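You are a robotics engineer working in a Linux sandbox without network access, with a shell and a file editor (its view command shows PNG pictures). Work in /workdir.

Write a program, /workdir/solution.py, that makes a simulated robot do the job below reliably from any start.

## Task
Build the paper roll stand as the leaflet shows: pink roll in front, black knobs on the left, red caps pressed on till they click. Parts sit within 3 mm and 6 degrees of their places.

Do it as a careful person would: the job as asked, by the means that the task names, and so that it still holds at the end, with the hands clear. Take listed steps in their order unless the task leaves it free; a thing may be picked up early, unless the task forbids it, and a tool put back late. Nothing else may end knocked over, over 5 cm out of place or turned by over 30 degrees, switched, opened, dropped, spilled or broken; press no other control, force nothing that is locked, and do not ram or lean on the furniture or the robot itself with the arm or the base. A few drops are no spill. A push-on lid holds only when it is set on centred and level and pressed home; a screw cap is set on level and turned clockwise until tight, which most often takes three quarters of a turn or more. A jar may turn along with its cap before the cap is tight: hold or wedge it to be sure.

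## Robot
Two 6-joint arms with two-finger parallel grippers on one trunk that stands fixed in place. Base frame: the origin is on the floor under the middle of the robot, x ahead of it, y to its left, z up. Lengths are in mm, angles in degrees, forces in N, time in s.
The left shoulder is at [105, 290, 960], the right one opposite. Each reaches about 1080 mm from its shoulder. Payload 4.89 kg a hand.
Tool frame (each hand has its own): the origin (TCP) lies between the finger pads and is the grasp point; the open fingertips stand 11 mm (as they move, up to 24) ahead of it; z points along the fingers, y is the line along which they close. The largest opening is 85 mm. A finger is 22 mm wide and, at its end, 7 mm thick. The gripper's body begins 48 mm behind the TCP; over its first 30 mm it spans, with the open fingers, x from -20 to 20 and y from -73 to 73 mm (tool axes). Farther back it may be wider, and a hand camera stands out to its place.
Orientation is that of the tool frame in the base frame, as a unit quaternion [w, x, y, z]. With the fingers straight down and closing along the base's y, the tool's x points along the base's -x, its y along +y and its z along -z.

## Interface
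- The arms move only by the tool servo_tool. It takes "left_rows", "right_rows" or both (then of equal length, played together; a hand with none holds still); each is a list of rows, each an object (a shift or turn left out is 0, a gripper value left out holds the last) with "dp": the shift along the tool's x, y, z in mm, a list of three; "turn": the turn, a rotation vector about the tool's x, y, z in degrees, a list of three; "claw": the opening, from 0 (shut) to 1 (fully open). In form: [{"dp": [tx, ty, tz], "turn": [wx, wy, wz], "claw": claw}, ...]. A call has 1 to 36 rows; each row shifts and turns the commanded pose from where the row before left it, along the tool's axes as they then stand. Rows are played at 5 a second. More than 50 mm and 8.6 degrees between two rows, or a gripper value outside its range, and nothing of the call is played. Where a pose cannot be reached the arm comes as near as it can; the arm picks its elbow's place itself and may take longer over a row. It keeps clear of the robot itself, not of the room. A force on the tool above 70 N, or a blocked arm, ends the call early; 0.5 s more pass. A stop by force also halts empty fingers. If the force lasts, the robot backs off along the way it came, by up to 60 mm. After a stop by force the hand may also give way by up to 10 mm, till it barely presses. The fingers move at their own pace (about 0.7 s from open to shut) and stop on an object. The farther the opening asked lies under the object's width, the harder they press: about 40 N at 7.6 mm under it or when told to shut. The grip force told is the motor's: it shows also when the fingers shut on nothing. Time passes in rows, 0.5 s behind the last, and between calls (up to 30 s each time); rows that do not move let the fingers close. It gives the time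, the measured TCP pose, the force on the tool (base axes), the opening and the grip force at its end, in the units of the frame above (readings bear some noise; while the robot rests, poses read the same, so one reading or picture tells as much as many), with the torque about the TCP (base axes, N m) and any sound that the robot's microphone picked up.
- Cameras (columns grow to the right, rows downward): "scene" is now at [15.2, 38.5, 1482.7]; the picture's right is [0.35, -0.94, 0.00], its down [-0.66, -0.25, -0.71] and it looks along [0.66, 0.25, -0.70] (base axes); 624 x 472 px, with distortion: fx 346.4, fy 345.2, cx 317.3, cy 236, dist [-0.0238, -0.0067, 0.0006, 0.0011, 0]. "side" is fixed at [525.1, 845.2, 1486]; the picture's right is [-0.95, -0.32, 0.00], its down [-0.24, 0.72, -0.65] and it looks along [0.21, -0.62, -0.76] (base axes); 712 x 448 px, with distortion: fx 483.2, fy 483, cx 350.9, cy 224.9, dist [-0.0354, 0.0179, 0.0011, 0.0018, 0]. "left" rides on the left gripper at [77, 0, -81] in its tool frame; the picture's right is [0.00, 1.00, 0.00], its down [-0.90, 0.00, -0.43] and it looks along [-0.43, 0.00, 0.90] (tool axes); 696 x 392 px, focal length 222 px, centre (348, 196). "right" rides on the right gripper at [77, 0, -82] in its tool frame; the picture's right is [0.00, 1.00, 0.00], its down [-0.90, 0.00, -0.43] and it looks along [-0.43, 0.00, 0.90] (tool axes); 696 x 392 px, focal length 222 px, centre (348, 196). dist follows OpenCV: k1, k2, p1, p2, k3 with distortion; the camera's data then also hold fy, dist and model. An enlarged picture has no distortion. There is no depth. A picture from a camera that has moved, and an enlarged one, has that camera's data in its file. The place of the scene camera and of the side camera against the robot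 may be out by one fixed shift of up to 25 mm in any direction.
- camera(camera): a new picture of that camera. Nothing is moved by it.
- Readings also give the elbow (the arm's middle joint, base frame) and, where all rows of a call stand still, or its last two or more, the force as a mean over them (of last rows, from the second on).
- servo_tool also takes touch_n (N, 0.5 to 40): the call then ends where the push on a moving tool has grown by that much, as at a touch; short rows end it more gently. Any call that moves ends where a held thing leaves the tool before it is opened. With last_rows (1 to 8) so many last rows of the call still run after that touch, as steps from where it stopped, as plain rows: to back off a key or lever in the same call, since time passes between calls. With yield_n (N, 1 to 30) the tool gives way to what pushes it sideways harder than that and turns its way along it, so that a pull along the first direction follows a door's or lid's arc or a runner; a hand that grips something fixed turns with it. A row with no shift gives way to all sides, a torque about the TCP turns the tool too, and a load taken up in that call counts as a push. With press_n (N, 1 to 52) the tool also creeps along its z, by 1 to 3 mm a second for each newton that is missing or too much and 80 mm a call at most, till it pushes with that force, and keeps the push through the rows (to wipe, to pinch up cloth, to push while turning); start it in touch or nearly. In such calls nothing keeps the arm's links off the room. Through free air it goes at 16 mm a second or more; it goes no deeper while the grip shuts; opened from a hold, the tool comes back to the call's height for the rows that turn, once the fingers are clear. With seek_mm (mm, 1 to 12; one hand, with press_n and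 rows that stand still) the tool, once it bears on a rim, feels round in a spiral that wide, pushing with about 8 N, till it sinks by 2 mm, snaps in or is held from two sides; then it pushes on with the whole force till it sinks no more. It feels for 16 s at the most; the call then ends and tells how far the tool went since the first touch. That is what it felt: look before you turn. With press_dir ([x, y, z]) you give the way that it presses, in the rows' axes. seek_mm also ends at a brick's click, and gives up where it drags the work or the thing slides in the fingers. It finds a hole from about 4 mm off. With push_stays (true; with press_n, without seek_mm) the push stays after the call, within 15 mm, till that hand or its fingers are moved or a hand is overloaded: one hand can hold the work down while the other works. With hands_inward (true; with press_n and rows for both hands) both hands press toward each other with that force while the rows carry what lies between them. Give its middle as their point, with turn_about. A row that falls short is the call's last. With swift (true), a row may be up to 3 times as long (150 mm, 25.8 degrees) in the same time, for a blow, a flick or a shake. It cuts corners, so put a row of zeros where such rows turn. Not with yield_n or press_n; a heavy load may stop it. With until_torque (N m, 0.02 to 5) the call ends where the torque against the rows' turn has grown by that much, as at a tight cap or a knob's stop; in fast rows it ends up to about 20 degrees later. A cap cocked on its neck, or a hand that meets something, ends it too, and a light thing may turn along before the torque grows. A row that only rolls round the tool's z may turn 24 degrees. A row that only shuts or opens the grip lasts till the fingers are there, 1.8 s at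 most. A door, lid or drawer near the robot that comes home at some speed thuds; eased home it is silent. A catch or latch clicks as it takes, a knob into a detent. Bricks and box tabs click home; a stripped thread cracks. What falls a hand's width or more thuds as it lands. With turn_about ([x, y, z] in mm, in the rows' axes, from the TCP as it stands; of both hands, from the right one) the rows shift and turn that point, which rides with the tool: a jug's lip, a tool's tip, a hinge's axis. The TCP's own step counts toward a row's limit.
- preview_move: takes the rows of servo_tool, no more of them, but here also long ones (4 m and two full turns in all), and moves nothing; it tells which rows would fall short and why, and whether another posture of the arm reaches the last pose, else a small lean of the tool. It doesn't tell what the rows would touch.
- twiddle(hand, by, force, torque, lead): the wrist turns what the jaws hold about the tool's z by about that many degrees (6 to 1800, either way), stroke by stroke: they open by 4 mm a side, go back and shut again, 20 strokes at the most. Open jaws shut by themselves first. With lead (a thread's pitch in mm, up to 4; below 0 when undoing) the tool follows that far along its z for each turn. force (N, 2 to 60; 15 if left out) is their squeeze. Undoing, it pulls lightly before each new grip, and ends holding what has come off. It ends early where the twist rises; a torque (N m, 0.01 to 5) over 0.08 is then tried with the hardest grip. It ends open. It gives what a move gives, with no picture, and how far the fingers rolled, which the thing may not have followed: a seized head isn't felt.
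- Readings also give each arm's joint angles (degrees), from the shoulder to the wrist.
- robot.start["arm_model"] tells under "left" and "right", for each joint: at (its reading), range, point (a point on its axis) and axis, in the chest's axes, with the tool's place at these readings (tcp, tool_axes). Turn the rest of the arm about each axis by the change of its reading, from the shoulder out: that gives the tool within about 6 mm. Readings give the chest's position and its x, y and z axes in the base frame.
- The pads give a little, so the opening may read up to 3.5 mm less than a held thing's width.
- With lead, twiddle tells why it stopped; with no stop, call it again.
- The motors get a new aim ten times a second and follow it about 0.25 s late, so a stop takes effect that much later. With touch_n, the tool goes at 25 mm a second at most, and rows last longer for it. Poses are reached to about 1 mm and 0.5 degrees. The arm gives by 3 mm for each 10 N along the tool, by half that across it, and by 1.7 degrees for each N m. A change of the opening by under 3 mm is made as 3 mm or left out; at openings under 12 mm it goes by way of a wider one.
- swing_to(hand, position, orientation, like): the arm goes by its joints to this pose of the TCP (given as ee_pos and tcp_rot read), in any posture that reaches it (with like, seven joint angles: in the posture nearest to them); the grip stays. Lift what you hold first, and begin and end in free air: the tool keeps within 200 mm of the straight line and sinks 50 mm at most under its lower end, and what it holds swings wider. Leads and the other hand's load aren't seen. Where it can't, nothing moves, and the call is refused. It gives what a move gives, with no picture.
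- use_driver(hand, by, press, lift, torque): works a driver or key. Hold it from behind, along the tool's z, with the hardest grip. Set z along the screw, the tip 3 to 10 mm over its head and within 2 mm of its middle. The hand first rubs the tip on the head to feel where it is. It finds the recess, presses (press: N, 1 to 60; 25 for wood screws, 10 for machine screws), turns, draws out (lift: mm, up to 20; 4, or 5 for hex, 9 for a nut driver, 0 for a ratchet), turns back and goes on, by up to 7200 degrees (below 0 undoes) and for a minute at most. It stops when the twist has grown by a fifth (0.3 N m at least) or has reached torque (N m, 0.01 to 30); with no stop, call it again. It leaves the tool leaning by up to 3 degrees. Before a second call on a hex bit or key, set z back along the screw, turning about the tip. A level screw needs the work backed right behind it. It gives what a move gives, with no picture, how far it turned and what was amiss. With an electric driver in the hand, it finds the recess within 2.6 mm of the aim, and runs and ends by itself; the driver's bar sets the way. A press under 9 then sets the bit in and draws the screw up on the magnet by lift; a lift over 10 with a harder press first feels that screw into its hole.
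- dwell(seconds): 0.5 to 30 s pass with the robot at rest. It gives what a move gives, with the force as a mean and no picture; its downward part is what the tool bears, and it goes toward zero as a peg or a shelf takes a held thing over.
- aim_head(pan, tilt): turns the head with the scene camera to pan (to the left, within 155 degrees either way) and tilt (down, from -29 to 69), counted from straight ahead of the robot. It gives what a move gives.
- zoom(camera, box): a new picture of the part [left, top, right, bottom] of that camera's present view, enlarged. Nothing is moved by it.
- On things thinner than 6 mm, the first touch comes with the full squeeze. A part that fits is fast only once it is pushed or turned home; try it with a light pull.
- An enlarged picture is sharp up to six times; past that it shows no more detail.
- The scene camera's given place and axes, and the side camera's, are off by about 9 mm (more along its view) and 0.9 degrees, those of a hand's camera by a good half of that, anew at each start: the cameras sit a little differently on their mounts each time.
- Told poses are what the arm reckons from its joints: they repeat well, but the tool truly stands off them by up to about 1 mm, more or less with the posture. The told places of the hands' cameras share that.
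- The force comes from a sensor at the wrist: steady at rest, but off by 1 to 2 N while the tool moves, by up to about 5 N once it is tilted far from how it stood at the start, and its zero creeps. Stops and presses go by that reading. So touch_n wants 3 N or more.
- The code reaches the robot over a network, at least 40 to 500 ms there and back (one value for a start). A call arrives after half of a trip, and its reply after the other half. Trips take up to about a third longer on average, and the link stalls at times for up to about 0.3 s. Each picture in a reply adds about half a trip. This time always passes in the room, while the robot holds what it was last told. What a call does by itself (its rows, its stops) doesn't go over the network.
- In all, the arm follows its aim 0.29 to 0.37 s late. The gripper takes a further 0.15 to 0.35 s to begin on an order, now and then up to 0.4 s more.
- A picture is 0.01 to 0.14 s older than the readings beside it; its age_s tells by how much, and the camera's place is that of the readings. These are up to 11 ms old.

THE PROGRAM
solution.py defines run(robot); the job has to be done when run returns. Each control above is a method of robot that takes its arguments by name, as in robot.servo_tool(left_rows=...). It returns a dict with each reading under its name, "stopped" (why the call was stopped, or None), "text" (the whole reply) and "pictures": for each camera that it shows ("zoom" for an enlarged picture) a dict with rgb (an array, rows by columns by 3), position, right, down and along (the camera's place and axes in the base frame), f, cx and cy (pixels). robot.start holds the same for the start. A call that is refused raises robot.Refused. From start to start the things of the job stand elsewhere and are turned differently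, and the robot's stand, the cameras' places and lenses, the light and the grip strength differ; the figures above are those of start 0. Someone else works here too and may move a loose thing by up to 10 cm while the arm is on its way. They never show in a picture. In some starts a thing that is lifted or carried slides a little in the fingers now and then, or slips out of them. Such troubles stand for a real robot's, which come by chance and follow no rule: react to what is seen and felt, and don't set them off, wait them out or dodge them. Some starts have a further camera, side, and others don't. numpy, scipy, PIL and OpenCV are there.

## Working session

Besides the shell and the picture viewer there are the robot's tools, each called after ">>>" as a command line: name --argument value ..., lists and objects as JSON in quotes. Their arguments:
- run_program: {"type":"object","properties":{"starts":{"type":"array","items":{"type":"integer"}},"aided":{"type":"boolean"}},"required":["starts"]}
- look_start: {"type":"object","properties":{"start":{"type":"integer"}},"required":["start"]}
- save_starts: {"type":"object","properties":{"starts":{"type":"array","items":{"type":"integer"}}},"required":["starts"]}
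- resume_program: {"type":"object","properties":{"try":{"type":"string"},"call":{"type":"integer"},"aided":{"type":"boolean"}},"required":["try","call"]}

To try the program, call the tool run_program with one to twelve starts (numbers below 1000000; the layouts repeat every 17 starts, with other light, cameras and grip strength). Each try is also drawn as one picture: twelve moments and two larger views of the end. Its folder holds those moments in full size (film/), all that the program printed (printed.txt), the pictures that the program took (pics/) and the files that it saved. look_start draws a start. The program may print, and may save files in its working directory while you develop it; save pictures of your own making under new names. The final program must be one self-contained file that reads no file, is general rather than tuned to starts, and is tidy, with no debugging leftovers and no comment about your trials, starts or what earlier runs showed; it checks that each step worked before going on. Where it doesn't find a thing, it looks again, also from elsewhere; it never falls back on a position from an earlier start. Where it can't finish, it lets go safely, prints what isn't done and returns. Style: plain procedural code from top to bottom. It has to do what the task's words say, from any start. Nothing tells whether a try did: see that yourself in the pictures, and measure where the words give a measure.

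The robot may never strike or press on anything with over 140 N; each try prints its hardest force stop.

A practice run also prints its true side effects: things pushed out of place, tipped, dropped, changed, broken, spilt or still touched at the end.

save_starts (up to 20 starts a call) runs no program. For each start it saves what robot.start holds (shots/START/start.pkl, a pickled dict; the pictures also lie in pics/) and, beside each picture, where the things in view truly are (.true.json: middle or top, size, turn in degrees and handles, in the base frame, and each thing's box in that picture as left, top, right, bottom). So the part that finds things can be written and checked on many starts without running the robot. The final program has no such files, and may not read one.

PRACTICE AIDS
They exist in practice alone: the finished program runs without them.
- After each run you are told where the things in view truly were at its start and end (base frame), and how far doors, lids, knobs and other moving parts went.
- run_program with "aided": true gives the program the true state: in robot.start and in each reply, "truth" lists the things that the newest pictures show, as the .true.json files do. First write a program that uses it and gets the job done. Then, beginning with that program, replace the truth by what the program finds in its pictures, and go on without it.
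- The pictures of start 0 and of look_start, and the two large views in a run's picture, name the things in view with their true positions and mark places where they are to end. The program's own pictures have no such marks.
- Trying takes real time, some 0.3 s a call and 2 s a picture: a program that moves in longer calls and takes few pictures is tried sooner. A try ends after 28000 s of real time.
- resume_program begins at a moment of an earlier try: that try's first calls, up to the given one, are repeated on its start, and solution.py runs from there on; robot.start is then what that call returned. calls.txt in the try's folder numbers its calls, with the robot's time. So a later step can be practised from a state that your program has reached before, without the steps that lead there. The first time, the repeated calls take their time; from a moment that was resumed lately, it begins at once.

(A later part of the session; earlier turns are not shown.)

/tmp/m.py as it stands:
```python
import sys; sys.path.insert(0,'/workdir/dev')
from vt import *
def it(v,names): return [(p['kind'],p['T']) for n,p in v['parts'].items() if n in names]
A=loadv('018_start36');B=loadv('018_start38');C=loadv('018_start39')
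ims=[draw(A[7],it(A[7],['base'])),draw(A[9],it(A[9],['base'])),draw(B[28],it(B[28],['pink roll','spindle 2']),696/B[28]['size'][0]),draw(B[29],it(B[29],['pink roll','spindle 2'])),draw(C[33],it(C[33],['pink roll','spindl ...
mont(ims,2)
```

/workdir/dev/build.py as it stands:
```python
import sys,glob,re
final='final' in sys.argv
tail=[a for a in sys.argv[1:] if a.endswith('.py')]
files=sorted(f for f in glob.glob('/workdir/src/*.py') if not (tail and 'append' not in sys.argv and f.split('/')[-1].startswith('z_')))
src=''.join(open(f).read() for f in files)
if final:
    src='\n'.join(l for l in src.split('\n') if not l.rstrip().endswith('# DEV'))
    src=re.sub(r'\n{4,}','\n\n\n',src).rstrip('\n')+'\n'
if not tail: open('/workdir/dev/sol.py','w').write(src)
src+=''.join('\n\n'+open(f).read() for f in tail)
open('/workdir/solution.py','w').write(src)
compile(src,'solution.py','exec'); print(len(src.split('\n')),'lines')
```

```bash
cd /workdir; cat src/g_stand.py src/h_rolls.py
```

```text
# ---------------------------------------------------------------- moving the stand within reach

FORK_SLANT = 31  # between a bar and the line of the fingers when both touch it


def footprint_gaps(poses, skip=()):
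    """For each pose of the base, its distance from the things that lie round it."""
    things = [apply(p['T'], SKIN[p['kind']]) for name, p in W['parts'].items() if name not in ['base', *W['built'], *skip]]
    points = np.vstack(things)
    points = points[(points[:, 2] < W['table'] + 45) & (norm(points - pose_of('base')[:3, 3], axis=1) < 480)]
    points = points[np.unique(np.floor(points[:, :2] / 6) @ [1, 1000], return_index=True)[1]]
    return np.array([(abs(apply(inv(T), points)[:, :2]) - [115, 100]).max(1).min() for T in poses])


def handles(angle):
    """Holds for moving the stand, in its frame: (tool pose, cost, opening, width to shut on or None).

    To slide it, the fingers pinch a bar or the rim.  A pinch does not bear the twist that turning takes,
    so for that the open fingers straddle a bar at a slant, like a fork.
    """
    bars = [inv(pose_of('base')) @ pose_of(name) for name in W['built'] if KIND[name] == 'bar']
    if angle:
        slant = turn(Z, np.sign(angle) * (90 - FORK_SLANT - 5))
        return [(shift(T[:3, 3] + [x, 0, 0]) @ slant @ G, abs(x) / 30, 60, None) for T in bars for x in (0, -12, 12)
                for G, _ in pinch(60, (0, 0, 9), -Z, Y, 0)]
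    if bars:
        return [(T @ G, cost, 24, 12) for T in bars for lean in (0, -20, 20) for x in (0, -30, 30)
                for G, cost in pinch(12, (x, 0, 11), leaning(lean, X), Y, abs(lean) / 10 + abs(x) / 30)]
    return [(G, cost, 32, 21.5) for s in BOTH for lean in (0, -15, 15) for y in (0, -45, 45) for G, cost in
            pinch(21.5, (104.2 * s, y, 24.5 + abs(lean) / 7), leaning(lean, Y), X, abs(lean) / 8 + abs(y) / 20)]


def choose_handle(hand, start, goal, angle):
    path = [start] + spaced(start, goal, 25)
    options = []
    for G, cost, opening, width in handles(angle):
        if abs(np.diff([posture(hand, T @ G)[1] for T in path])).max() < 90:
            options.append((cost + max(reach_cost(hand, T @ G) for T in path), G, opening, width))
    for cost, G, opening, width in sorted(options, key=lambda option: option[0]):
        if cost < np.inf and clearance(hand, pose_of('base') @ G, opening, (), 8) > 0.5:
            return G, opening, width
    return None


def drag(hand, to=None, angle=0):
    """Slides the stand's middle to a place, or turns the stand about its middle."""
    def goal():
        return pose_of('base') @ turn(Z, angle) if angle else shift(to - pose_of('base')[:3, 3]) @ pose_of('base')

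    start = pose_of('base')
    handle = choose_handle(hand, start, goal(), angle)
    if handle is None:
        raise Trouble('there is no hold on the stand')
    G, opening, width = handle
    log('drag', start[:2, 3], heading(start[:, 0]), '->', to, angle, 'grip', G[:3, 3], G[:3, 2])  # DEV
    hover(hand, lambda: raised(hand, pose_of('base') @ G, 75), 60)
    if apart(start, pose_of('base'))[0] > 15:
        raise Trouble('the stand has been moved')
    grip = pose_of('base') @ G
    slide(hand, raised(hand, grip, 40), opening=opening)
    if slide(hand, grip, 5, touch_n=6) and apart(W[hand]['T'], grip)[0] > 3:
        raise Trouble('the fingers met something on their way to the stand')
    if width:
        close_on(hand, width)
    else:
        G = G @ turn(Z, -np.sign(angle) * 5)
    end = goal() @ turn(Z, 3 * np.sign(angle))
    poses = [T @ G for T in spaced(pose_of('base'), end, 10)]
    for _ in range(25):
        batch, poses = poses[:12], poses[12:]
        if play(hand, batch, loaded=True):
            poses = batch[np.argmin([sum(apart(T, W[hand]['T'])) for T in batch]) + 1:] + poses
        log('   dragging', W[hand]['force'], W['reply'][hand + '_wrist_torque'], W[hand]['opening'], *apart(W[hand]['T'], W[hand]['aim']))  # DEV
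        if not poses or norm(W[hand]['force']) > 35:
            break
    pose = W[hand]['T'] @ inv(G)
    set_stand(shift(*pose[:2, 3], W['table']) @ turn(Z, heading(pose[:, 0])))
    eased = W[hand]['T'] @ turn(Z, np.sign(angle) * 5)
    if play(hand, [eased], loaded=True):
        play(hand, [eased], loaded=True)
    let_go(hand, 12 if width else 0, 75)
    set_fingers(hand, 60)
    if not track_stand(snap(hand)):
        find_stand(hand)


def stand_moves(hand, goal):
    """Free moves that take the stand to the goal: a slide, a turn and a slide, as far as they are needed."""
    start = pose_of('base')
    angle = wrap(heading(goal[:, 0]) - heading(start[:, 0]))
    spots = [start[:3, 3]] + [goal[:3, 3] + [x, y, 0] for x in range(-60, 61, 20) for y in range(-60, 61, 20)]
    spots.sort(key=lambda p: 1.5 * norm(p - goal[:3, 3]) + norm(p - start[:3, 3]))
    least = min(6, footprint_gaps([start])[0] - 1)
    for spot in spots[:30] if abs(angle) > 3 else [goal[:3, 3]]:
        A, B = shift(spot - start[:3, 3]) @ start, shift(spot - goal[:3, 3]) @ goal
        legs = [(start, A, 0, least), (A, B, angle, 18), (B, goal, 0, 6)]
        legs = [leg for leg in legs if max(apart(*leg[:2])) > 3]
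        if all(footprint_gaps(spaced(a, b, 12)).min() > gap and choose_handle(hand, a, b, turning)
               for a, b, turning, gap in legs):
            return [(b[:3, 3], turning) for a, b, turning, gap in legs]
    return None


def shortfall(T, needs):
    """How badly the hands reach what they need with the stand at T; needs are (hand, tool poses on the stand)."""
    worst = 0
    for hand, tools in needs:
        options = sorted(((reach_cost(hand, T @ G) + cost, T @ G) for G, cost in tools), key=lambda option: option[0])
        worst = max(worst, next((cost for cost, tool in options
                                 if cost == np.inf or wrist_clearance(hand, tool, KIND, 8) > 2), np.inf))
        if worst == np.inf:
            break
    return worst


def stand_places(needs, yaws, skip):
    """The best poses for the stand with their costs, as if the skipped things were gone; yaws come with a cost."""
    table = W['table frame']
    here = (inv(table) @ pose_of('base'))[:3, 3]
    efforts = sorted((np.hypot(x - here[0], y - here[1]) / 40 + cost, x, y, yaw) for yaw, cost in yaws
                     for x in range(-180, 181, 15) for y in range(30, int(W['extent'][0][1]) + 85, -15))
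    goals = [table @ shift(x, y, 0) @ turn(Z, yaw) for _, x, y, yaw in efforts]
    ranked = []
    for (effort, *_), T, gap in zip(efforts, goals, footprint_gaps(goals, skip)):
        if gap > 10 and (len(ranked) < 30 or effort < ranked[29][0]):
            ranked.append((effort + shortfall(T, needs) + max(0, 45 - gap) / 10, T))
            ranked.sort(key=lambda item: item[0])
    return ranked[:30] or [(np.inf, None)]


def make_way(bar, goal):
    """Moves a bar aside that lies where the stand is to go."""
    W['parts']['way'] = {'kind': 'base', 'T': goal}
    spots = free_spots(bar, np.eye(4))
    del W['parts']['way']
    move_to_table(bar, bar_grips(), spots)


def leaves_room(T):
    """Whether there is room to thread a roll with the stand at T."""
    here = pose_of('base')
    set_stand(T)
    spots = threading_spots(W['hands'][0], spindle_grips()[:6:2], ROLLS[0], NAMES['spindle'][0], True)
    set_stand(here)
    return bool(spots)


def bring_within_reach(needs, for_rolls):
    """Slides the stand, no farther than it takes, to where the needs are in reach.

    For the rolls it must also face the robot and leave room to thread them.
    """
    hand = W['hands'][0]
    bar = min(NAMES['bar'], key=lambda name: norm(middle_of(name) - middle_of('base')))
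    for _ in range(4):
        stand = pose_of('base')
        yaw = heading((inv(W['table frame']) @ stand)[:, 0])
        now = np.inf if for_rolls and (abs(yaw) > 35 or not leaves_room(stand)) else shortfall(stand, needs)
        if now < 6:
            return
        yaws = [0, -15, 15, -30, 30] + [yaw] * int(abs(yaw) < 30) if for_rolls else [yaw]
        yaws = [(a, abs(wrap(a - yaw)) / 15 + for_rolls * abs(a) / 30) for a in yaws]
        places = stand_places(needs, yaws, ())
        cost, goal = stand_places(needs, yaws, [bar])[0] if bar not in W['built'] else places[0]
        log('stand cost', now, places[0][0], cost)  # DEV
        if cost + 5 < min(now, places[0][0]):
            make_way(bar, goal)
            places = stand_places(needs, yaws, ())
        for cost, goal in places:
            moves = cost < now - 2 and stand_moves(hand, goal)
            if moves and (not for_rolls or leaves_room(goal)):
                break
        else:
            return
        take_over(hand)
        for to, angle in moves:
            drag(hand, to, angle)


# ---------------------------------------------------------------- rolls, spindles and caps

KNOB_GAP = 31  # between the knob and the roll while the two are carried
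LANE = skin([box(-320, 110, -14, 14, -14, 14), box(-70, 70, -40, 40, -14, 34)], 8)  # the room that threading takes


def fingertip_pushes(point, way):
    """Tool poses that put the edge of the shut fingertips at the point, to push along x (way 1) or against it."""
    poses = []
    for (slant, cost), swing in itertools.product(((60, 0), (75, 0.5), (45, 0.5)), (0, 25, 50, -25, 65)):
        sin, cos = np.sin(np.radians(slant)), np.cos(np.radians(slant))
        z = np.array([way * cos, 0, -sin])
        origin = -11 * np.array([way * sin, 0, cos]) - fingertip(0) * z
        for s in BOTH:
            G = frame(origin, z, s * Y)
            poses.append((shift(point) @ turn(X, swing) @ G, cost + abs(swing) / 25 + (way * G[0, 0] > 0)))
    return poses


def best_push(hand, spindle, way, length):
    """The best tool pose, in the spindle's frame, to push it by that length at its knob (way 1) or at its tip."""
    start = same_poses(spindle)[0]
    tools = fingertip_pushes((-20 if way > 0 else 202, 0, 0), way)
    for cost, G in sorted(((cost + reach_cost(hand, start @ G, 20), G) for G, cost in tools), key=lambda o: o[0]):
        poses = [start @ shift(way * x, 0, 0) @ G for x in (-12, length)]
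        if cost < np.inf and all(spare_reach(hand, T) > 5 and clearance(hand, T, 0, [spindle], 8) > 2 for T in poses):
            return G
    return None


def push_spindle(hand, spindle, way, length):
    """Pushes a spindle along itself with the shut fingertips, which stay at its end."""
    start, G = same_poses(spindle)[0], best_push(hand, spindle, way, length)
    if G is None:
        raise Trouble(f'the {hand} hand cannot get at {spindle}')
    travel(hand, start @ shift(-12 * way, 0, 0) @ G, 0)
    slide(hand, start @ shift(way * length, 0, 0) @ G, 3, touch_n=6)
    W['parts'][spindle]['T'] = start @ shift((inv(start) @ W[hand]['T'] @ inv(G))[0, 3], 0, 0)


def shift_spindle(spindle, by):
    """Has whichever hand gets at it push a spindle along itself; gives that hand."""
    way = np.sign(by)
    hand = min(W['hands'], key=lambda h: best_push(h, spindle, way, abs(by)) is None)
    take_over(hand)
    push_spindle(hand, spindle, way, abs(by))
    draw_back(hand, spindle, way)
    return hand


def draw_back(hand, spindle, way):
    slide(hand, shift(-12 * way * pose_of(spindle)[:3, 0]) @ W[hand]['aim'])


def threading_cost(hand, G, skip, T):
    """What it costs to thread a roll that lies at T, x the way the spindle goes in, with the grip G on the spindle."""
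    reach = max(reach_cost(hand, T @ shift(x, 0, 0) @ G) for x in (-300, -130))
    if reach == np.inf or min(clearance(hand, T @ shift(x, 0, 0) @ G, 28, skip, 8) for x in (-300, -225, -150)) < 6:
        return np.inf
    gap = gap_to_parts(apply(T, LANE), skip, 30)
    return reach + beyond_table(apply(T, [(-210, 0, 0)])) / 12 + (30 - gap) / 8 if gap > 6 else np.inf


def threading_spots(hand, grips, roll, spindle, moving=False):
    """The best poses on the table to thread a roll at, with their costs; beside the spindle, unless that is moving."""
    table, spots, best = W['table frame'], [], []
    for x, y, yaw in itertools.product(range(-400, 401, 25), range(-250, 101, 15), range(0, 360, 15)):
        T = table @ shift(x, y, 26) @ turn(Z, yaw)
        if beyond_table(apply(T, [(-65, -30, 0), (-65, 30, 0), (65, -30, 0), (65, 30, 0)])) < 10:
            spots.append((np.hypot(x, y) / 200 + beyond_table(apply(T, [(-210, 0, 0)])) / 12, T))
    for least, T in sorted(spots, key=lambda spot: spot[0]):
        if len(best) > 5 and least > best[5][1]:
            break
        line = apply(T, [(x, 0, -8) for x in range(-310, 101, 30)])
        beside = distance(SOLIDS['spindle'], apply(inv(pose_of(spindle)), line[8:])).min()
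        if (moving or beside > 55) and gap_to_parts(line, [roll, spindle], 20) == 20:
            take = min(reach_cost(W['hands'][0], T @ frame((0, 0, 12), -Z, s * Y)) for s in BOTH)
            cost = min(threading_cost(hand, G, [roll, spindle], T) + extra for G, extra in grips)
            best.append((T, norm((T - table)[:2, 3]) / 200 + take + cost))
            best.sort(key=lambda spot: spot[1])
    return [spot for spot in best[:6] if spot[1] < np.inf]


def threading_grips(hand, spindle):
    """The best few grips for threading that the hand can take the spindle with where it lies."""
    ways = [choose_grip(hand, spindle, [grip], [(same_poses(spindle)[0], 0)]) for grip in spindle_grips()]
    ways = sorted(filter(None, ways), key=lambda way: way[0])[:4]
    return [(G, (cost - ways[0][0]) / 2) for cost, G, *_ in ways]


def shift_for_threading(roll, spindle):
    """Lays a spindle where it can be taken the right way for threading."""
    hand, grips = W['hands'][0], spindle_grips()[:6:2]
    for lane, _ in threading_spots(hand, grips, roll, spindle, True):
        W['parts']['way'] = {'kind': 'cradle', 'T': lane @ shift(0, 0, -26) @ turn(Z, 90)}
        spots = free_spots(spindle, LIES['spindle'][1][0], [hand])
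        del W['parts']['way']
        spots = serving(spindle, spots, [hand], grips, [(lane @ shift(-297, 0, 0), 0)])
        if able_hands(spindle, spindle_grips(True), spots):
            return move_to_table(spindle, spindle_grips(True), spots)
    raise Trouble(f'there is no room to thread the {roll}')


def lay_out(roll):
    """Gets a roll and a spindle to lie so that one hand can thread them; gives that hand and the spindle."""
    spare = sorted(set(NAMES['spindle']) - set(W['threaded'].values()),
                   key=lambda name: norm(middle_of(name) - shoulder(W['hands'][0])))
    for attempt in range(2):
        if attempt:
            shift_for_threading(roll, spare[0])
        for hand, spindle in itertools.product(W['hands'], spare):
            grips = threading_grips(hand, spindle)
            for (G, _), T in itertools.product(grips, [same_poses(roll)[0] @ turn(Z, a) for a in (0, 180)]):
                if T[2, 3] < W['table'] + 29 and threading_cost(hand, G, [roll, spindle], T) < 14:
                    W['parts'][roll]['T'] = T
                    return hand, spindle
            spots = threading_spots(hand, grips, roll, spindle) if grips else []
            spots = [(T @ turn(Z, a), cost) for T, cost in spots for a in (0, 180)]
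            if able_hands(roll, roll_grips(), spots):
                turned = move_to_table(roll, roll_grips(), spots) % 2
                W['parts'][roll]['T'] = pose_of(roll) @ turn(Z, 180 * turned)
                return hand, spindle
    raise Trouble(f'there is no room to thread the {roll}')


def sight(hand, roll, spindle):
    """Measures the spindle's tip and the roll's bore in one picture; gives how far the roll has moved along."""
    before = pose_of(roll)
    close = snap(hand, np.vstack([apply(pose_of(spindle), [(170, 0, 0)]), apply(before, [(-70, 0, 22)])]), 24)
    wide = snap(hand)
    track_in_hand(hand, spindle, [wide])
    track_in_hand(hand, spindle, [wide, close], np.eye(6)[[0, 2, 3, 4, 5]])
    if not track(roll, [close], np.eye(6)[[1, 2]], 12, 0, before):
        W['lost'].append(roll)
        raise Trouble(f'the {roll} is not where it was')


def thread(hand, spindle, roll):
    """Pushes a spindle into the roll that lies on the table, as far as the grip allows."""
    def goal(gap):
        return pose_of(roll) @ shift(-70 - gap, 0, -0.3)

    take_over(hand)
    grips = [(G, cost + min(30, threading_cost(hand, G, [roll, spindle], pose_of(roll)))) for G, cost in spindle_grips()]
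    pick_up(hand, spindle, grips, [(goal(227), 0)], [roll])
    travel(hand, tool_for(hand, spindle, goal(227)))
    sight(hand, roll, spindle)
    slide(hand, tool_for(hand, spindle, goal(212)), 5)
    sight(hand, roll, spindle)
    slide(hand, tool_for(hand, spindle, goal(207)), 5)
    slide(hand, tool_for(hand, spindle, goal(177)), 3, touch_n=5)
    rested = pose_of(roll)
    track(roll, [snap(hand, apply(rested, [(-70, 0, -26), (-40, 0, 26)]), 30)], np.eye(6)[:2], 30, 0, rested)
    pushed = (inv(rested) @ pose_of(roll))[0, 3]
    W['parts'][roll]['T'] = shift(0, 0, W['table'] + 26 - rested[2, 3]) @ pose_of(roll)
    if pushed > 12:
        slide(hand, tool_for(hand, spindle, rested @ shift(-70 - 227, 0, 0)), 5)
        raise Trouble(f'{spindle} missed the bore of the {roll}')
    slide(hand, tool_for(hand, spindle, rested @ shift(pushed - 70 - SPINDLE_GRIP - 20, 0, -0.8)), 5, touch_n=8)
    let_go(hand, 12, 60)
    W['parts'][spindle]['T'] = pose_of(roll) @ shift(-70 - SPINDLE_GRIP - 20, 0, -1.5)
    W['threaded'][roll] = spindle


def find_knob(roll, spindle, views):
    """Finds a spindle that sticks in a roll; gives the gap between its knob and the roll, None if there is none."""
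    fits = []
    for T, gap in itertools.product([pose_of(roll) @ turn(Z, a) for a in (0, 180)], range(2, 190, 6)):
        guess = T @ shift(-70 - gap, 0, -3.5 if gap > 70 else -1.5)
        if colour_agrees('spindle', guess, views):
            freedom = np.eye(6)[[0, 5] if gap > 50 else [0]]  # half way in, it can sit askew
            fits.append((*fit('spindle', guess, views, freedom, [spindle], T), T))
    found, agree, T = max(fits, key=lambda result: result[1], default=(None, 0, None))
    log('knob', len(fits), agree, *([(inv(T) @ found)[:3, 3]] if fits else []), 'view', views[0].get('id'))  # DEV
    if agree < 0.4:
        return None
    W['parts'][roll]['T'] = T
    W['parts'][spindle] = {'kind': 'spindle', 'T': found}
    return -70 - (inv(T) @ found)[0, 3]


def measure_gap(hand, roll):
    """Looks at a threaded roll on the table; gives the gap between it and the knob."""
    spindle = W['threaded'][roll]
    ends = apply(pose_of(roll), list(itertools.product((-200, -120, -40, 30, 100), (-40, 40), [0])))
    views = [look_from_above(hand, apply(pose_of(roll), [-50, 0, 0]), 190, points=ends)]
    entry = W['parts'].pop(spindle)
    gap = find_knob(roll, spindle, views) if track(roll, views, far=30, angle=15) else None
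    if gap is None:
        W['parts'][spindle] = entry
        W['lost'] += [roll, spindle]
        raise Trouble(f'the {roll} with {spindle} is not where it was')
    return gap


def hang_roll(roll, y):
    """Threads a roll on the table and lays it between the sides with its spindle in their slots."""
    hand = W['hands'][0]
    if roll not in W['threaded']:
        thread(*lay_out(roll), roll)
    spindle = W['threaded'][roll]
    take_over(hand)
    for _ in range(4):
        gap = measure_gap(hand, roll)
        if 24 < gap < KNOB_GAP + 6:
            break
        hand = shift_spindle(spindle, gap - KNOB_GAP)
    else:
        raise Trouble(f'{spindle} does not go through the {roll}')
    place = shift(0, y, AXLE_Z - 1.5)
    goals = [(pose_of('base') @ shift(0, 0, 2) @ place, 0)]
    hand = hand_for(roll, roll_grips(), goals, [spindle])
    pick_up(hand, roll, roll_grips(), goals, riders=[spindle])
    aside = shift(-np.clip((29 - gap) / 2, 0, 1.5), 0, 0)
    seat(hand, roll, aside @ place, 50)
    let_go(hand, 5, 60)
    enter(roll, place)
    enter(spindle, shift(KNOB_X, y, AXLE_Z))
    W['parts'][spindle]['T'] = pose_of('base') @ aside @ shift(-70 - gap, y, AXLE_Z)
    if max(inspect(hand, [roll, spindle], 15)) > 15:
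        W['built'] = [name for name in W['built'] if name not in (roll, spindle)]
        W['lost'] += [roll, spindle]
        raise Trouble(f'the {roll} does not hang in its place')


def push_home(roll):
    """Pushes a hung roll's spindle in from the left until the knob is at the side."""
    spindle = W['threaded'][roll]
    for _ in range(3):
        short = KNOB_X + 1.5 - on_stand(spindle)[0, 3]
        if short < 2:
            return
        if max(inspect(shift_spindle(spindle, short), [roll, spindle], 15)) > 15:
            break
    raise Trouble(f'{spindle} does not go home')


def cap_places(y):
    return [(shift(CAP_X, y, AXLE_Z) @ turn(X, swing), abs(swing) / 20) for swing in (0, 20, 35, -20, 50)]


def cap_needs():
    presses = [(T @ G, a + b) for T, a in cap_places(AXLE_Y)[:3] for G, b in cap_grips()]
    return [('right', presses), ('left', fingertip_pushes((KNOB_X - 20, AXLE_Y, AXLE_Z), 1))]


def nudge_both(targets):
    reply = call('servo_tool', **{hand + '_rows': rows_for(W[hand]['aim'], [T] * 3) for hand, T in targets.items()})
    for hand, T in targets.items():
        W[hand].update(aim=T, samples=0)
    return reply


def press_cap(roll):
    """The right hand presses a cap on a roll's spindle until it clicks, while the left one backs the knob."""
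    spindle = W['threaded'][roll]
    places = cap_places(W['places'][spindle][1, 3])
    goals = [(pose_of('base') @ T, cost) for T, cost in places]
    caps = [name for name in NAMES['cap'] if name not in W['built']]
    cap = next((name for name in caps if choose_grip('right', name, cap_grips(), goals, [spindle])), None)
    if cap is None:
        cap = caps[0]
        spots = [spot for lie, _ in LIES['cap'][:2] for spot in free_spots(cap, lie, ['right'])]
        move_to_table(cap, cap_grips(True), serving(cap, spots, ['right'], cap_grips(), goals, [spindle]))
    take_over('right')
    place = places[pick_up('right', cap, cap_grips(), goals, [spindle])][0]

    def goal(x):
        return tool_for('right', cap, pose_of('base') @ shift(x, 0, 0) @ place)

    hover('right', lambda: goal(32))
    stand = pose_of('base')
    axis = stand[:3, 0]
    close = [snap('right', apply(stand @ place, [(-5, 0, 0), (55, 0, 0)]), 22)]
    track_in_hand('right', cap, close)
    push_spindle('left', spindle, 1, KNOB_X + 1.5 - on_stand(spindle)[0, 3])
    slide('right', goal(18), 5)
    slide('right', goal(7), 3, touch_n=8)
    home, start = W['left']['T'][:3, 3], W['right']['force']
    for _ in range(40):
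        reply = nudge_both({'right': shift(-1.5 * axis) @ W['right']['aim'],
                            'left': shift(0.9 * (home - W['left']['T'][:3, 3])) @ W['left']['aim']})
        R = stand[:3, :3]  # DEV
        log('press', on_stand(cap)[:3, 3] - place[:3, 3], 'F', (W['right']['force'] - start) @ R, 'L', (W['left']['T'][:3, 3] - home) @ R, W['left']['force'] @ R, W['right']['opening'])  # DEV
        clicked = any(sound in reply['text'] for sound in ('click', 'snap'))
        if clicked or reply['stopped'] or (W['right']['force'] - start) @ axis > 48:
            break
    nudge_both({'right': W['right']['T'], 'left': shift(-3 * axis) @ W['left']['T']})
    draw_back('left', spindle, 1)
    if not clicked:
        slide('right', goal(25), 3, touch_n=12)
        raise Trouble(f'{cap} did not click on')
    slide('right', goal(0), 3)
    let_go('right', 12, 50)
    enter(cap, place)
    enter(spindle, W['places'][spindle])


def centre(roll):
    """Brings a capped spindle and its roll to the middle of their play between the sides."""
    spindle, hand = W['threaded'][roll], W['hands'][0]
    for _ in range(4):
        if max(inspect(hand, [roll, spindle], 5)) > 6:
            break
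        if on_stand(spindle)[0, 3] < KNOB_X - 1:
            hand = shift_spindle(spindle, KNOB_X + 0.5 - on_stand(spindle)[0, 3])
        elif abs(on_stand(roll)[0, 3]) > 1.5:
            goals = [(pose_of('base') @ W['places'][roll], 0)]
            hand = hand_for(roll, roll_grips(), goals, [spindle])
            off = on_stand(roll)[0, 3]
            pick_up(hand, roll, roll_grips(), goals, [spindle], lift=1.5)
            slide(hand, shift(-off * pose_of('base')[:3, 0]) @ W[hand]['aim'], 2)
            slide(hand, shift(0, 0, -1.5) @ W[hand]['aim'])
            let_go(hand, 5, 60)
            enter(roll, W['places'][roll])
        else:
            return
    raise Trouble(f'the {roll} does not hang in the middle')
```

```bash
cd /workdir; cat src/e_looking.py src/y_dev.py; cat dev/t_drop.py
```

```text
# ---------------------------------------------------------------- keeping track of the parts

NAMES = {'base': ['base'], 'bar': ['bar 1', 'bar 2'], 'pink': ['pink roll'], 'side': ['side 1', 'side 2'],
         'brown': ['brown roll'], 'spindle': ['spindle 1', 'spindle 2'], 'cap': ['cap 1', 'cap 2']}
ROLLS = NAMES['pink'] + NAMES['brown']
KIND = {name: kind for kind, names in NAMES.items() for name in names}
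FACE = np.array([[(middle + x, -100, z) for x in range(-26, 27, 2) for z in range(13, 22)]  # the label and its flanks
                 for middle in (0, -66, 66)], float)


def pose_of(name):
    return W['parts'][name]['T']


def middle_of(name):
    return apply(pose_of(name), np.mean(BOUNDS[KIND[name]], 0))


def set_stand(T):
    """Enters a new pose of the base; the parts that are built in go along."""
    change = T @ inv(pose_of('base'))
    for name in ['base', *W['built']]:
        W['parts'][name]['T'] = change @ pose_of(name)


def set_table(height):
    """Enters a better height of the table; what lies loose on it goes along."""
    change = shift(0, 0, height - W['table'])
    for name in W['parts'].keys() - {'base', *W['built'], *W['left']['load'], *W['right']['load']}:
        W['parts'][name]['T'] = change @ pose_of(name)
    W.update({'table': height, 'table frame': change @ W['table frame']})


def looking_down(hand, target, lean, swing):
    """The tool pointing down, leaning out toward the target and swung about its own axis."""
    out = unit((target - shoulder(hand)) * [1, 1, 0])
    return turn(np.cross(Z, out), -lean) @ turn(Z, swing) @ frame([0, 0, 0], -Z, np.cross(Z, out))


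def view_pose(hand, target, height, aside, points):
    """A free pose of the hand whose camera looks down at the target from about that height and sees the points."""
    best, least = None, np.inf
    for lift, lean, swing in itertools.product((0, 50, 110), (0, 12, 25, 38), (0, -35, 35, -70, 70, -100, 100)):
        T = looking_down(hand, target, lean, aside + swing)
        sight = T[:3, :3] @ unit([-0.25, 0, 1])
        T[:3, 3] = target - sight * (height + lift) / -sight[2] - T[:3, :3] @ MOUNT[:3, 3]
        unseen = 0 if points is None else hidden(planned_view(hand, T), points, None).mean()
        if unseen < least and spare_reach(hand, T) > 10 and clearance(hand, T, 85, W[hand]['load']) > 20:
            best, least = T, unseen
    if best is None:
        raise Trouble(f'the {hand} hand has no place to look from')
    return best


def look_from_above(hand, target, height, aside=0.0, points=None):
    travel(hand, view_pose(hand, np.asarray(target, float), height, aside, points), 85)
    return snap(hand, points)


def track(name, views, freedom=ON_TABLE, far=15, angle=6, axes=None):
    """Corrects a part's pose from the views; gives how well it fits, 0 if it is not seen near where it was."""
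    kind = KIND[name]
    axes = shift(middle_of(name)) if axes is None else axes
    T, agree = fit_widely(kind, pose_of(name), views, freedom, [name], axes, far, angle)
    log('track', name, (inv(pose_of(name)) @ T)[:3, 3], rotvec(inv(pose_of(name)) @ T), agree, 'view', views[0].get('id'))  # DEV
    if agree < GOOD_FIT[kind]:
        return 0
    W['parts'][name]['T'] = T
    return agree


def track_stand(view):
    """Corrects the pose of the stand from a view, seeking farther if it is in doubt; false if it is not seen.

    What tilt the view shows is the camera's: 'levelled' gets the camera's pose that goes with the level stand.
    """
    stand, seen, best = pose_of('base'), None, 0.0
    for far, angle in ((0, 0), (15, 6), (120, 36)):
        T = fit_widely('stand', stand, [view], ON_TABLE, None, stand, far, angle)[0]
        T, agree = fit('stand', T, [view], ANY_WAY, None, T, (2.5, 1.5, 1, 1))
        log('stand', (inv(stand) @ T)[:3, 3], rotvec(inv(stand) @ T), agree, 'view', view.get('id'))  # DEV
        if agree > best + 0.05 and T[2, 2] > np.cos(np.radians(1.5)) and abs(T[2, 3] - W['table']) < 4:
            seen, best = T, agree
        if best > 0.7:
            break
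    if best < 0.58:
        return False
    pivot = np.clip(apply(inv(seen), view['tool'][:3, 3]), [-95, -75, 0], [95, 75, 50])
    set_stand(shift(apply(seen, pivot)) @ turn(Z, heading(seen[:, 0])) @ shift(-pivot))
    set_table((W['table'] + pose_of('base')[2, 3]) / 2)
    view['levelled'] = pose_of('base') @ inv(seen) @ view['T']
    return True


def find_stand(hand):
    """Looks at the stand from above, from more places if need be; gives the view that shows it."""
    for x, y, height, aside in ((0, 0, 250, 0), (0, -80, 330, 40), (0, -80, 330, -40), (90, 0, 330, 0), (-90, 0, 330, 0)):
        view = look_from_above(hand, pose_of('base')[:3, 3] + W['table frame'][:3, :3] @ [x, y, 40], height, aside)
        if track_stand(view):
            return view
    raise Trouble('the stand was not found')


def hover(hand, tool, opening=None):
    """Goes to the pose that tool() gives over the stand, and makes sure there that the stand is where it was."""
    for _ in range(4):
        stand = pose_of('base')
        travel(hand, tool(), opening)
        view = snap(hand)
        if not track_stand(view):
            if W[hand]['load']:
                break
            find_stand(hand)
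        elif apart(stand, pose_of('base'))[0] < 5:
            return view
    raise Trouble('the stand is not where it was')


def track_in_hand(hand, name, views, freedom=IN_PINCH):
    """Measures how a part lies between the fingers."""
    arm, kind = W[hand], KIND[name]
    T, agree = fit_widely(kind, pose_of(name), views, freedom, [name], arm['T'], 18, 21)
    if kind == 'bar':  # it is seen edge on, so a slide counts only if it shows clearly
        as_gripped = fit(kind, pose_of(name), views, FIXED, [name], reaches=(1.5,))
        log('   as gripped', as_gripped[1], 'full', agree)  # DEV
        T, agree = as_gripped if as_gripped[1] > agree - 0.3 else (T, agree)
    change = inv(arm['T']) @ T @ inv(arm['load'][name])
    log('in hand', name, change[:3, 3], rotvec(change), agree, 'view', views[0].get('id'))  # DEV
    if agree < GOOD_FIT[kind]:
        raise Trouble(f'{name} is not seen as it should lie in the fingers')
    for held in arm['load']:
        arm['load'][held] = change @ arm['load'][held]
        W['parts'][held]['T'] = arm['T'] @ arm['load'][held]


def mark_surroundings():
    """Keeps the hands off the rests, the leaflet behind the base and whatever stands beside the kit."""
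    parts, table = W['parts'], W['table frame']
    for rest, names in (('rest', NAMES['spindle']), ('cradle', ROLLS)):
        middle = np.mean([middle_of(name) for name in names], 0)
        parts[rest] = {'kind': rest, 'T': shift(*middle[:2], W['table']) @ turn(Z, heading(pose_of(names[0])[:, 0]))}
    parts['leaflet'] = {'kind': 'leaflet', 'T': table @ shift(0, 140, 0)}
    points = np.vstack([apply(inv(table) @ p['T'], SKIN[p['kind']]) for p in parts.values() if p['kind'] in EDGES])
    low, high = W['extent'] = points.min(0), points.max(0)
    W['hull'] = ConvexHull(apply(table, np.vstack([points, (low[0], 120, 0), (high[0], 120, 0)]))[:, :2]).equations
    parts['things on the right'] = {'kind': 'neighbours', 'T': table @ shift(high[0] + 70, 0, 0)}
    parts['things on the left'] = {'kind': 'neighbours', 'T': table @ shift(low[0] - 120, 0, 0) @ turn(Z, 180)}


def label_pose(hand, T, height):
    """A free pose of the hand whose camera sees the front face of a base at T; None if there is none."""
    face = apply(T, FACE.reshape(-1, 3)[::8])
    out = unit((face.mean(0) - shoulder(hand)) * [1, 1, 0])
    for slope, back, lean, swing in itertools.product((0.7, 0.45), (40, 120, 200), (0, 15, 30), (0, -45, 45, -90, 90)):
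        tool = looking_down(hand, face.mean(0), lean, swing)
        tool[:3, 3] = face.mean(0) + height * (Z - slope * T[:3, 1]) - back * out - tool[:3, :3] @ MOUNT[:3, 3]
        if (unit(apply(tool, MOUNT[:3, 3]) - face.mean(0)) @ -T[:3, 1] > 0.3 and spare_reach(hand, tool) > 10
                and hidden(planned_view(hand, tool), face, ['base']).mean() < 0.05 and clearance(hand, tool, 85) > 20):
            return tool
    return None


def label_brightness(hand, T, height):
    """How much brighter the middle of the front face of a base at T is than its flanks; None if it cannot be seen."""
    tool = label_pose(hand, T, height)
    if tool is None:
        return None
    travel(hand, tool, 85)
    view = snap(hand, apply(T, FACE.reshape(-1, 3)))
    blue = sample(view, view['image'], project(view, apply(T, FACE))[0])[..., 2] / W[hand]['white'][2]
    log('label', np.percentile(blue[0], 70), np.median(blue[1]), np.median(blue[2]), 'view', view.get('id'))  # DEV
    return np.percentile(blue[0], 70) - min(np.median(blue[1]), np.median(blue[2]))


def find_front(hand):
    """Turns the base's frame so that the face with the label is its front."""
    faces = sorted((pose_of('base') @ turn(Z, a) for a in (0, 180)), key=lambda T: T[:3, 1] @ (shoulder(hand) - T[:3, 3]))
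    for height in (230, 290, 190):
        blank = []
        for k, T in enumerate(faces):
            mark = label_brightness(hand, T, height) if T[:3, 1] @ W['table frame'][:3, 1] > -0.85 else None
            if mark is not None and mark > 0.15:
                return set_stand(T)
            blank += [k] * int(mark is not None and mark < 0.07)
        if len(blank) == 1:
            return set_stand(faces[1 - blank[0]])
    raise Trouble('the label on the base was not found')


def find_base_roughly():
    """The base as the head camera shows it, turning the head if need be."""
    picture = W['robot'].start['pictures']['scene']
    for pan in (None, 0, 40, -40, 80, -80):
        if pan is not None:
            call('aim_head', pan=pan, tilt=42)
            picture = call('camera', camera='scene')['pictures']['scene']
        view = make_view(picture)
        view['white'] = table_white([view])
        if search('base', ['base'], [view], spots_round([450, 0], 900, 6)):
            return W['parts'].pop('base')['T']
    raise Trouble('the base was not found')


def table_frame(base):
    """At the base, square to it, with y away from the robot."""
    away = heading(base[:3, 3])
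    return shift(*base[:2, 3], W['table']) @ turn(Z, away + wrap(heading(base[:3, 0]) - away, 90) - 90)


def spots_in_front(middle, radius):
    """Points of the table round the middle, as far back as the foot of the leaflet."""
    spots = spots_round(middle, radius, 3)
    return spots[apply(inv(W['table frame']), spots)[:, 1] < 165]


def park(hand):
    travel(hand, frame(shoulder(hand) + [400, 0, 140], -Z, Y), 85)


def take_over(hand):
    """Gets the other hand out of the way, and lets this one's camera see the colour of the table."""
    park(other(hand))
    if 'white' not in W[hand]:
        W[hand]['white'] = table_white([look_from_above(hand, apply(W['table frame'], [0, -40, 0]), 280)])


def survey():
    """Finds the whole kit with the hand that is nearer to it."""
    rough = find_base_roughly()
    hand = min(HANDS, key=lambda h: norm(rough[:3, 3] - shoulder(h)))
    park(other(hand))
    for h in HANDS:
        for _ in range(3):
            if calibrate_camera(h):
                break
            slide(h, shift(-40, 0, 20) @ W[h]['aim'])
        else:
            raise Trouble(f'the {h} camera does not show the fingers')
    table = W['table frame'] = table_frame(rough)
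    views = []
    for spots in ([(-340, -150, 220), (-190, -100, 230), (0, -100, 230), (170, -100, 230), (300, -130, 230)],
                  [(-130, -220, 260), (130, -220, 260)], [(-260, -40, 280), (0, -30, 300), (260, -40, 280)]):
        for spot in spots:
            travel(hand, drawn_in(hand, frame(apply(table, spot), -Z, -table[:3, 0]), 20), 85)
            views.append(snap(hand))
        W[hand]['white'] = table_white(views)
        for kind, names in NAMES.items():
            missing = [name for name in names if name not in W['parts']]
            if missing and search(kind, missing, views, spots_in_front(table[:3, 3], 520)) == ['base']:
                W['parts']['base']['T'] = fit('base', pose_of('base'), views, ON_LEVEL)[0]
                W['table'] = pose_of('base')[2, 3]
                log('table', W['table'])  # DEV
        if all(name in W['parts'] for name in KIND):
            break
    else:
        raise Trouble('not found: ' + ', '.join(name for name in KIND if name not in W['parts']))
    for name in KIND:
        track(name, views, ON_LEVEL if 'roll' in name else ON_TABLE, far=0, angle=0)
    W['table frame'] = table_frame(pose_of('base'))
    mark_surroundings()
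    find_front(hand)
    W['hands'] = hand, other(hand)


import pickle, time  # DEV
DEV = {'views': [], 'log': None, 'tag': ''}  # DEV
np.set_printoptions(suppress=True, precision=2, linewidth=200)  # DEV


def log(*words):  # DEV
    if DEV['log'] is None: DEV['log'] = open('log.txt', 'w')  # DEV
    words = [round(float(w), 2) if isinstance(w, (float, np.floating)) else w for w in words]  # DEV
    print(f"[{W.get('reply', {}).get('t', 0):.0f}|{DEV.get('n', 0)}]", *words, file=DEV['log'], flush=True)  # DEV


def dev_call(control, arguments, reply):  # DEV
    DEV['n'] = DEV.get('n', 0) + 1  # DEV
    if reply.get('truth'): DEV['truth'] = reply['truth']  # DEV
    extra = [l for l in reply['text'].split('\n') if l and not l.startswith(('t:', 'left_', 'right_', 'chest', 'head pan', 'left joints', 'right joints'))]  # DEV
    if control == 'servo_tool' and (extra or len(arguments) > 1):  # DEV
        h = 'left' if 'left_rows' in arguments else 'right'  # DEV
        log('   ', h, {k: v for k, v in arguments.items() if 'rows' not in k}, W[h]['T'][:3, 3], 'F', W[h]['force'], 'w', W[h]['opening'], ' | '.join(extra).replace('; the commanded pose now lies on the row\'s line, as far along as the tool got', '')[:330])  # DEV


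def dev_view(view, rgb):  # DEV
    if DEV.get('off'): return  # DEV
    d = {k: v for k, v in view.items() if k != 'image'}  # DEV
    d.update(png=cv2.imencode('.png', rgb)[1], truth=DEV.get('truth'), parts={n: dict(p) for n, p in W.get('parts', {}).items()}, n=DEV.get('n', 0), table=W.get('table'))  # DEV
    view['id'] = d['id'] = len(DEV['views']); DEV['views'].append(0)  # DEV
    with open('views.pkl', 'ab') as f: pickle.dump(d, f)  # DEV




def save_state(tag):  # DEV
    pickle.dump({k: v for k, v in W.items() if k != 'robot'}, open(f'W_{tag}.pkl', 'wb')); log('SAVED', tag)  # DEV


def load_state(robot, path, n):  # DEV
    W.update(pickle.load(open(path, 'rb'))); W['robot'] = robot; DEV['n'] = n  # DEV


_play, _close_on = play, close_on
DROP = {'left': None, 'right': None, 'n': 0}
def close_on(hand, width):
    _close_on(hand, width)
    if 'rng' not in DROP:
        DROP['rng'] = np.random.default_rng(int(abs(W['robot'].start['left_ee_pos'][0] * 1000 + W['robot'].start['pictures']['scene']['f'] * 7919)))
    r = DROP['rng']
    DROP[hand] = int(r.integers(4, 22)) if DROP['n'] < 3 and r.random() < 0.25 else None
def play(hand, poses, opening=None, loaded=False, **options):
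    poses = list(poses)
    if W[hand]['load'] and DROP[hand] is not None and not options:
        k = DROP[hand]
        if len(poses) <= k:
            DROP[hand] -= len(poses)
        else:
            DROP[hand] = None; DROP['n'] += 1
            batch = poses[:k + 2]
            rows = rows_for(W[hand]['aim'], batch) + [{}, {}, {}]
            rows[max(0, k - 2)]['claw'] = min(1, (W[hand]['opening'] + 16) / 85)
            names, W[hand]['load'] = list(W[hand]['load']), {}
            call('servo_tool', **{hand + '_rows': rows}); W[hand]['aim'] = batch[-1]
            W['lost'] += names
            log('TEST DROP', names, W[hand]['T'][:3, 3])
            raise Trouble(f'{names[0]} slipped (test)')
    elif not W[hand]['load']:
        DROP[hand] = None
    return _play(hand, poses, opening, loaded, **options)
```

```bash
cd /workdir; python dev/build.py; cat dev/dry.py; cat dev/dry2.py; cat dev/l.py dev/s.py dev/m.py dev/ed.py
```

```text
2402 lines
import sys,json,glob,pickle,time,io,os,traceback
sys.path.insert(0,'/workdir/dev')
import numpy as np, sol
from sol import *
from vt import truthT
def things(k):
    out=[]
    for f in sorted(glob.glob(f'/workdir/shots/{k}/pics/*.true.json')):
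        for t in json.load(open(f))['things']:
            if not any(t['name']==o['name'] and norm(np.subtract(t['centre'],o['centre']))<5 for o in out): out.append(t)
    return out
class Fake:
    class Refused(Exception): pass
    def __init__(s,start):
        s.start=start; s.T={}; s.w={h:85. for h in HANDS}; s.t=0
        for h in HANDS:
            w,x,y,z=start[h+'_tcp_rot']; T=shift(start[h+'_ee_pos']); T[:3,:3]=Rotation.from_quat([x,y,z,w]).as_matrix(); s.T[h]=T
    def servo_tool(s,**a):
        for h in HANDS:
            for r in a.get(h+'_rows',[]):
                assert norm(r.get('dp',[0,0,0]))<=50 and norm(r.get('turn',[0,0,0]))<=8.6, r
                s.T[h]=s.T[h]@shift(r.get('dp',[0,0,0]))@turn(r.get('turn',[0,0,0])); s.t+=.2
                assert posture(h,s.T[h])[0]>-3, ('out of reach',h,posture(h,s.T[h])[0])
                if 'claw' in r:
                    w=85*r['claw']; s.w[h]=w+9 if (w<s.w[h] and round(w+9,1) in (20,12,52,16,26,21.5,50.7,22)) else w
        s.t+=.7
        d={'stopped':None,'text':'heard: snap' if len([k for k in a if 'rows' in k])==2 else '','t':s.t}
        for h in HANDS:
            x,y,z,w=Rotation.from_matrix(s.T[h][:3,:3]).as_quat()
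            d.update({h+'_ee_pos':s.T[h][:3,3].tolist(),h+'_tcp_rot':[w,x,y,z],h+'_gripper_width':s.w[h],h+'_force':[0,0,0],h+'_grip_force':0,h+'_wrist_torque':[0,0,0]})
        return d
def fake_survey(k,move=np.eye(4)):
    P=W['parts']; th=things(k)
    for t in th:
        kind,T=truthT(t)
        if kind is None or kind in('rest','cradle'): continue
        name=next(n for n in NAMES[kind] if n not in P); P[name]={'kind':kind,'T':move@T}
    tf=table_frame(pose_of('base'))
    for n in NAMES['spindle']:
        if n in P and pose_of(n)[:3,0]@tf[:3,0]<0: P[n]['T']=pose_of(n)@shift(182,0,0)@turn(Z,180)
    if 'spindle 2' not in P and 'spindle 1' in P: P['spindle 2']={'kind':'spindle','T':pose_of('spindle 1')@shift(0,48,0)}
    assert all(n in P for n in KIND),[n for n in KIND if n not in P]
    hand=min(HANDS,key=lambda h:norm(pose_of('base')[:3,3]-shoulder(h)))
    W['table frame']=tf; W['hull']=ConvexHull(np.vstack([apply(pose_of(n),SKIN[KIND[n]])[:,:2] for n in KIND])).equations
    mark_surroundings(); W['hands']=hand,other(hand); park(other(hand))
    travel(hand, drawn_in(hand, frame(apply(tf,(0,-100,230)), -Z, -tf[:3, 0]), 20), 85)
    log('labelposes',[(round((pose_of('base')@turn(Z,a))[:3,1]@tf[:3,1],1),label_pose(hand,pose_of('base')@turn(Z,a),230) is not None) for a in (0,180)])
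def fake_knob(roll):
    W['parts'][W['threaded'][roll]]=e=sys._getframe(2).f_locals['entry']
    return -70-(inv(pose_of(roll))@e['T'])[0,3]
def dry(k,move=np.eye(4),tag=None):
    W.clear(); tag=tag or k
    DEV.update(log=open(f'/workdir/dry/{tag}.txt','w'),n=0,strict=True)
    sol.survey=lambda: fake_survey(k,move); sol.survey.__name__='survey'
    sol.snap=lambda *a,**k: {}
    sol.track=lambda *a,**k: True
    sol.track_stand=lambda v: v.update(levelled=np.eye(4)) is None
    sol.track_in_hand=sol.colour_agrees=lambda *a,**k: True
    sol.find_knob=lambda roll,spindle,views: fake_knob(roll)
    sol.table_white=lambda v: 1
    sol.save_state=lambda t: log('STATE',t)
    sol.dev_call=lambda *a: None
    t0=time.process_time(); r=Fake(pickle.load(open(f'/workdir/shots/{k}/start.pkl','rb')))
    start_up(r); msg='ok'
    so=sys.stdout; sys.stdout=io.StringIO()
    try: sol.build()
    except Trouble as e: msg='TROUBLE '+str(e)+' @'+'>'.join(f.name for f in traceback.extract_tb(e.__traceback__)[3:])
    except Exception as e: msg='CRASH '+repr(e)+' @'+'>'.join(f'{f.name}:{f.lineno}' for f in traceback.extract_tb(e.__traceback__)[3:])
    sys.stdout=so
    txt=open(f'/workdir/dry/{tag}.txt').read()
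    return f"{tag} {W.get('hands',['?'])[0]} built {len(W['built'])} drags {txt.count('] drag')} t {r.t:.0f} cpu {time.process_time()-t0:.0f} {msg}"
if __name__=='__main__':
    os.makedirs('/workdir/dry',exist_ok=True)
    from multiprocessing import Pool
    ks=[int(a) for a in sys.argv[1:]] or range(17)
    with Pool(2) as p:
        for l in p.imap(dry,ks): print(l,flush=True)
"""dry runs with a part knocked over or moved: python dev/dry2.py mode n"""
import sys; sys.path.insert(0,'/workdir/dev')
import dry, sol
from sol import *
mode=sys.argv[1]
orig=dry.fake_survey
def free(n): 
    p=apply(pose_of(n),SKIN[KIND[n]]); return gap_to_parts(p,[n,'leaflet','things on the left'],5)>0.5 and beyond_table(middle_of(n)[None])<40
def upset(seed):
    r=np.random.default_rng(seed)
    def f(k,move):
        orig(k,move)
        n={'side':'side %d','cap':'cap %d','capmove':'cap %d','capup':'cap %d','bar':'bar %d','barup':'bar %d','spindle':'spindle %d','sidemove':'side %d','barmove':'bar %d','roll':'%s'}[mode]
        n=n%(ROLLS[seed%2] if mode=='roll' else 1+seed%2); T0=pose_of(n)
        for i in range(500):
            d=r.uniform(-70,70,2); c=middle_of(n) if i==0 else c
            if mode=='side': T=shift(*d*.6,0)@T0@turn(Z,r.uniform(-30,30)+180*r.integers(2))@LIES['side'][1][0]
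            elif mode=='cap': T=shift(*(c[:2]+d),740)@turn(Z,r.uniform(0,360))@LIES['cap'][1][0]
            elif mode=='capup': T=shift(*(c[:2]+d),740)@LIES['cap'][2][0]
            elif mode=='bar': T=shift(*d*.4,0)@T0@turn(Z,r.uniform(-15,15)+180*r.integers(2))@LIES['bar'][1][0]
            elif mode=='barup': T=shift(*d*.4,0)@T0@turn(Z,r.uniform(-15,15))@LIES['bar'][2][0]
            elif mode=='spindle': T=shift(*(T0[:2,3]+1.4*d),740)@turn(Z,heading(T0[:,0])+r.uniform(-30,30))@LIES['spindle'][1][0]
            elif mode=='roll': T=shift(*(c[:2]+2*d),766)@turn(Z,heading(T0[:,0])+r.uniform(-30,30))
            else: T=shift(*d,0)@T0@turn(X if mode=='capmove' else Z,r.uniform(-15,15))
            W['parts'][n]['T']=T
            if free(n): break
        else: W['parts'][n]['T']=T0; log('NOT UPSET')
        log('upset',n,pose_of(n)[:3,3],pose_of(n)[:3,2],pose_of(n)[:3,0])
    return f
def one(seed):
    dry.fake_survey=upset(seed); return dry.dry(seed%17,tag=f'{mode}{seed}')
if __name__=='__main__':
    from multiprocessing import Pool
    ks=range(int(sys.argv[2])) if len(sys.argv)==3 and not sys.argv[2].startswith('=') else [int(a.lstrip('=')) for a in sys.argv[2:]]
    with Pool(2) as p:
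        for l in p.imap(one,ks): print(l,flush=True)
"""python dev/l.py run from to : compact log"""
import sys,glob,re
d=glob.glob(f'/workdir/runs/{sys.argv[1]}')[0]; a,b=(int(x) for x in (sys.argv[2:]+['0','99999'][len(sys.argv)-2:])[:2])
prev=None
for l in open(d+'/log.txt'):
    m=re.match(r'\[(\d+)\|(\d+)\] (.*)',l)
    if not m or not a<=int(m[1])<=b: continue
    s=re.sub(r' +',' ',m[3]); s=re.sub(r'(\d+\.\d)\d+',r'\1',s) if not s.startswith(('search','track','in hand','stand','knob')) else re.sub(r'(\d\d+)\.\d*',r'\1',s)
    s=s.replace('[ ','[').replace(' ]',']')
    if s.startswith('grip') and ' 0 none' in s or s==prev or s.startswith((' as gripped','lifted',' dragging')): continue
    if s.startswith('stand') and float(s.split()[-3] if 'view' in s else 0)>0.6: s='stand ok v'+s.split()[-1]
    if s.startswith('search'): s=' '.join(s.split()[:14])
    s=s.replace('stopped in row','stop').replace('the force on the tool changed by as much as was asked','touch').replace("{'touch_n': ","{")
    prev=re.sub(r' +',' ',m[3]) if False else s
    print(m[1],s[:150])
import sys,glob,re
for d in sorted(glob.glob(f'/workdir/runs/{sys.argv[1]}*')):
    L=open(d+'/log.txt').read().split('\n')[:-1]
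    print('==',d.split('/')[-1],L[-1][:10])
    out=[]
    for l in L:
        m=re.match(r'\[(\d+)\|(\d+)\] (.*)',l)
        if not m: continue
        t,n,s=m.groups()
        if s.startswith('TROUBLE'): out.append(f'[{t}] {s}')
        elif s.startswith('in hand'):
            v=[float(x) for x in re.findall(r'-?\d+\.\d*',s[s.index('['):])]
            if max(map(abs,v[:3]))>2.5 or max(map(abs,v[3:6]))>2: out.append(f'[{t}] {s}')
        elif s.startswith('seat'):
            v=[float(x) for x in re.findall(r'-?\d+\.\d*',s[s.index('['):])]
            if v[2]>2.5: out.append(f'[{t}] {s[:s.index("]")+1]}')
        elif s.startswith(('seek','drag ')): out.append(f'[{t}] {s[:70]}')
        elif 'left the tool' in s or 'thud' in s or 'leaves' in s: out.append(f'[{t}] {s[-120:]}')
    print('\n'.join(re.sub(' +',' ',o) for o in out))
    mis=[l for l in L if 'misfits' in l]
    if mis: print(re.sub("[' ]",'',mis[-1]))
"""python dev/m.py scale cols run:id:names ..."""
import sys; sys.path.insert(0,'/workdir/dev')
from vt import *
s=float(sys.argv[1]); ims=[]; C={}
for a in sys.argv[3:]:
    r,i,*n=a.split(':'); n=n[0].replace('_',' ').split(',') if n else []
    L=C.setdefault(r,None) or C.__setitem__(r,loadv(r)) or C[r]; v=L[int(i)]
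    w=L[min(v['id']+1,len(L)-1)] if 'next' in n else v
    ims.append(draw(v,[(p['kind'],p['T']) for k,p in w['parts'].items() if k in n or 'all' in n and p['kind'] in EDGES],s*696/v['size'][0],label=r[-2:]+':'+i))
mont(ims,int(sys.argv[2]))
def sub(path, old, new, count=1):
    path='/workdir/src/'+path; s=open(path).read(); assert old in s, (path, old); open(path,'w').write(s.replace(old,new,count))
def cut(path, start, end=None, new=''):
    path='/workdir/src/'+path; s=open(path).read(); i=s.index(start); j=s.index(end,i) if end else len(s); open(path,'w').write(s[:i]+new+s[j:])
```

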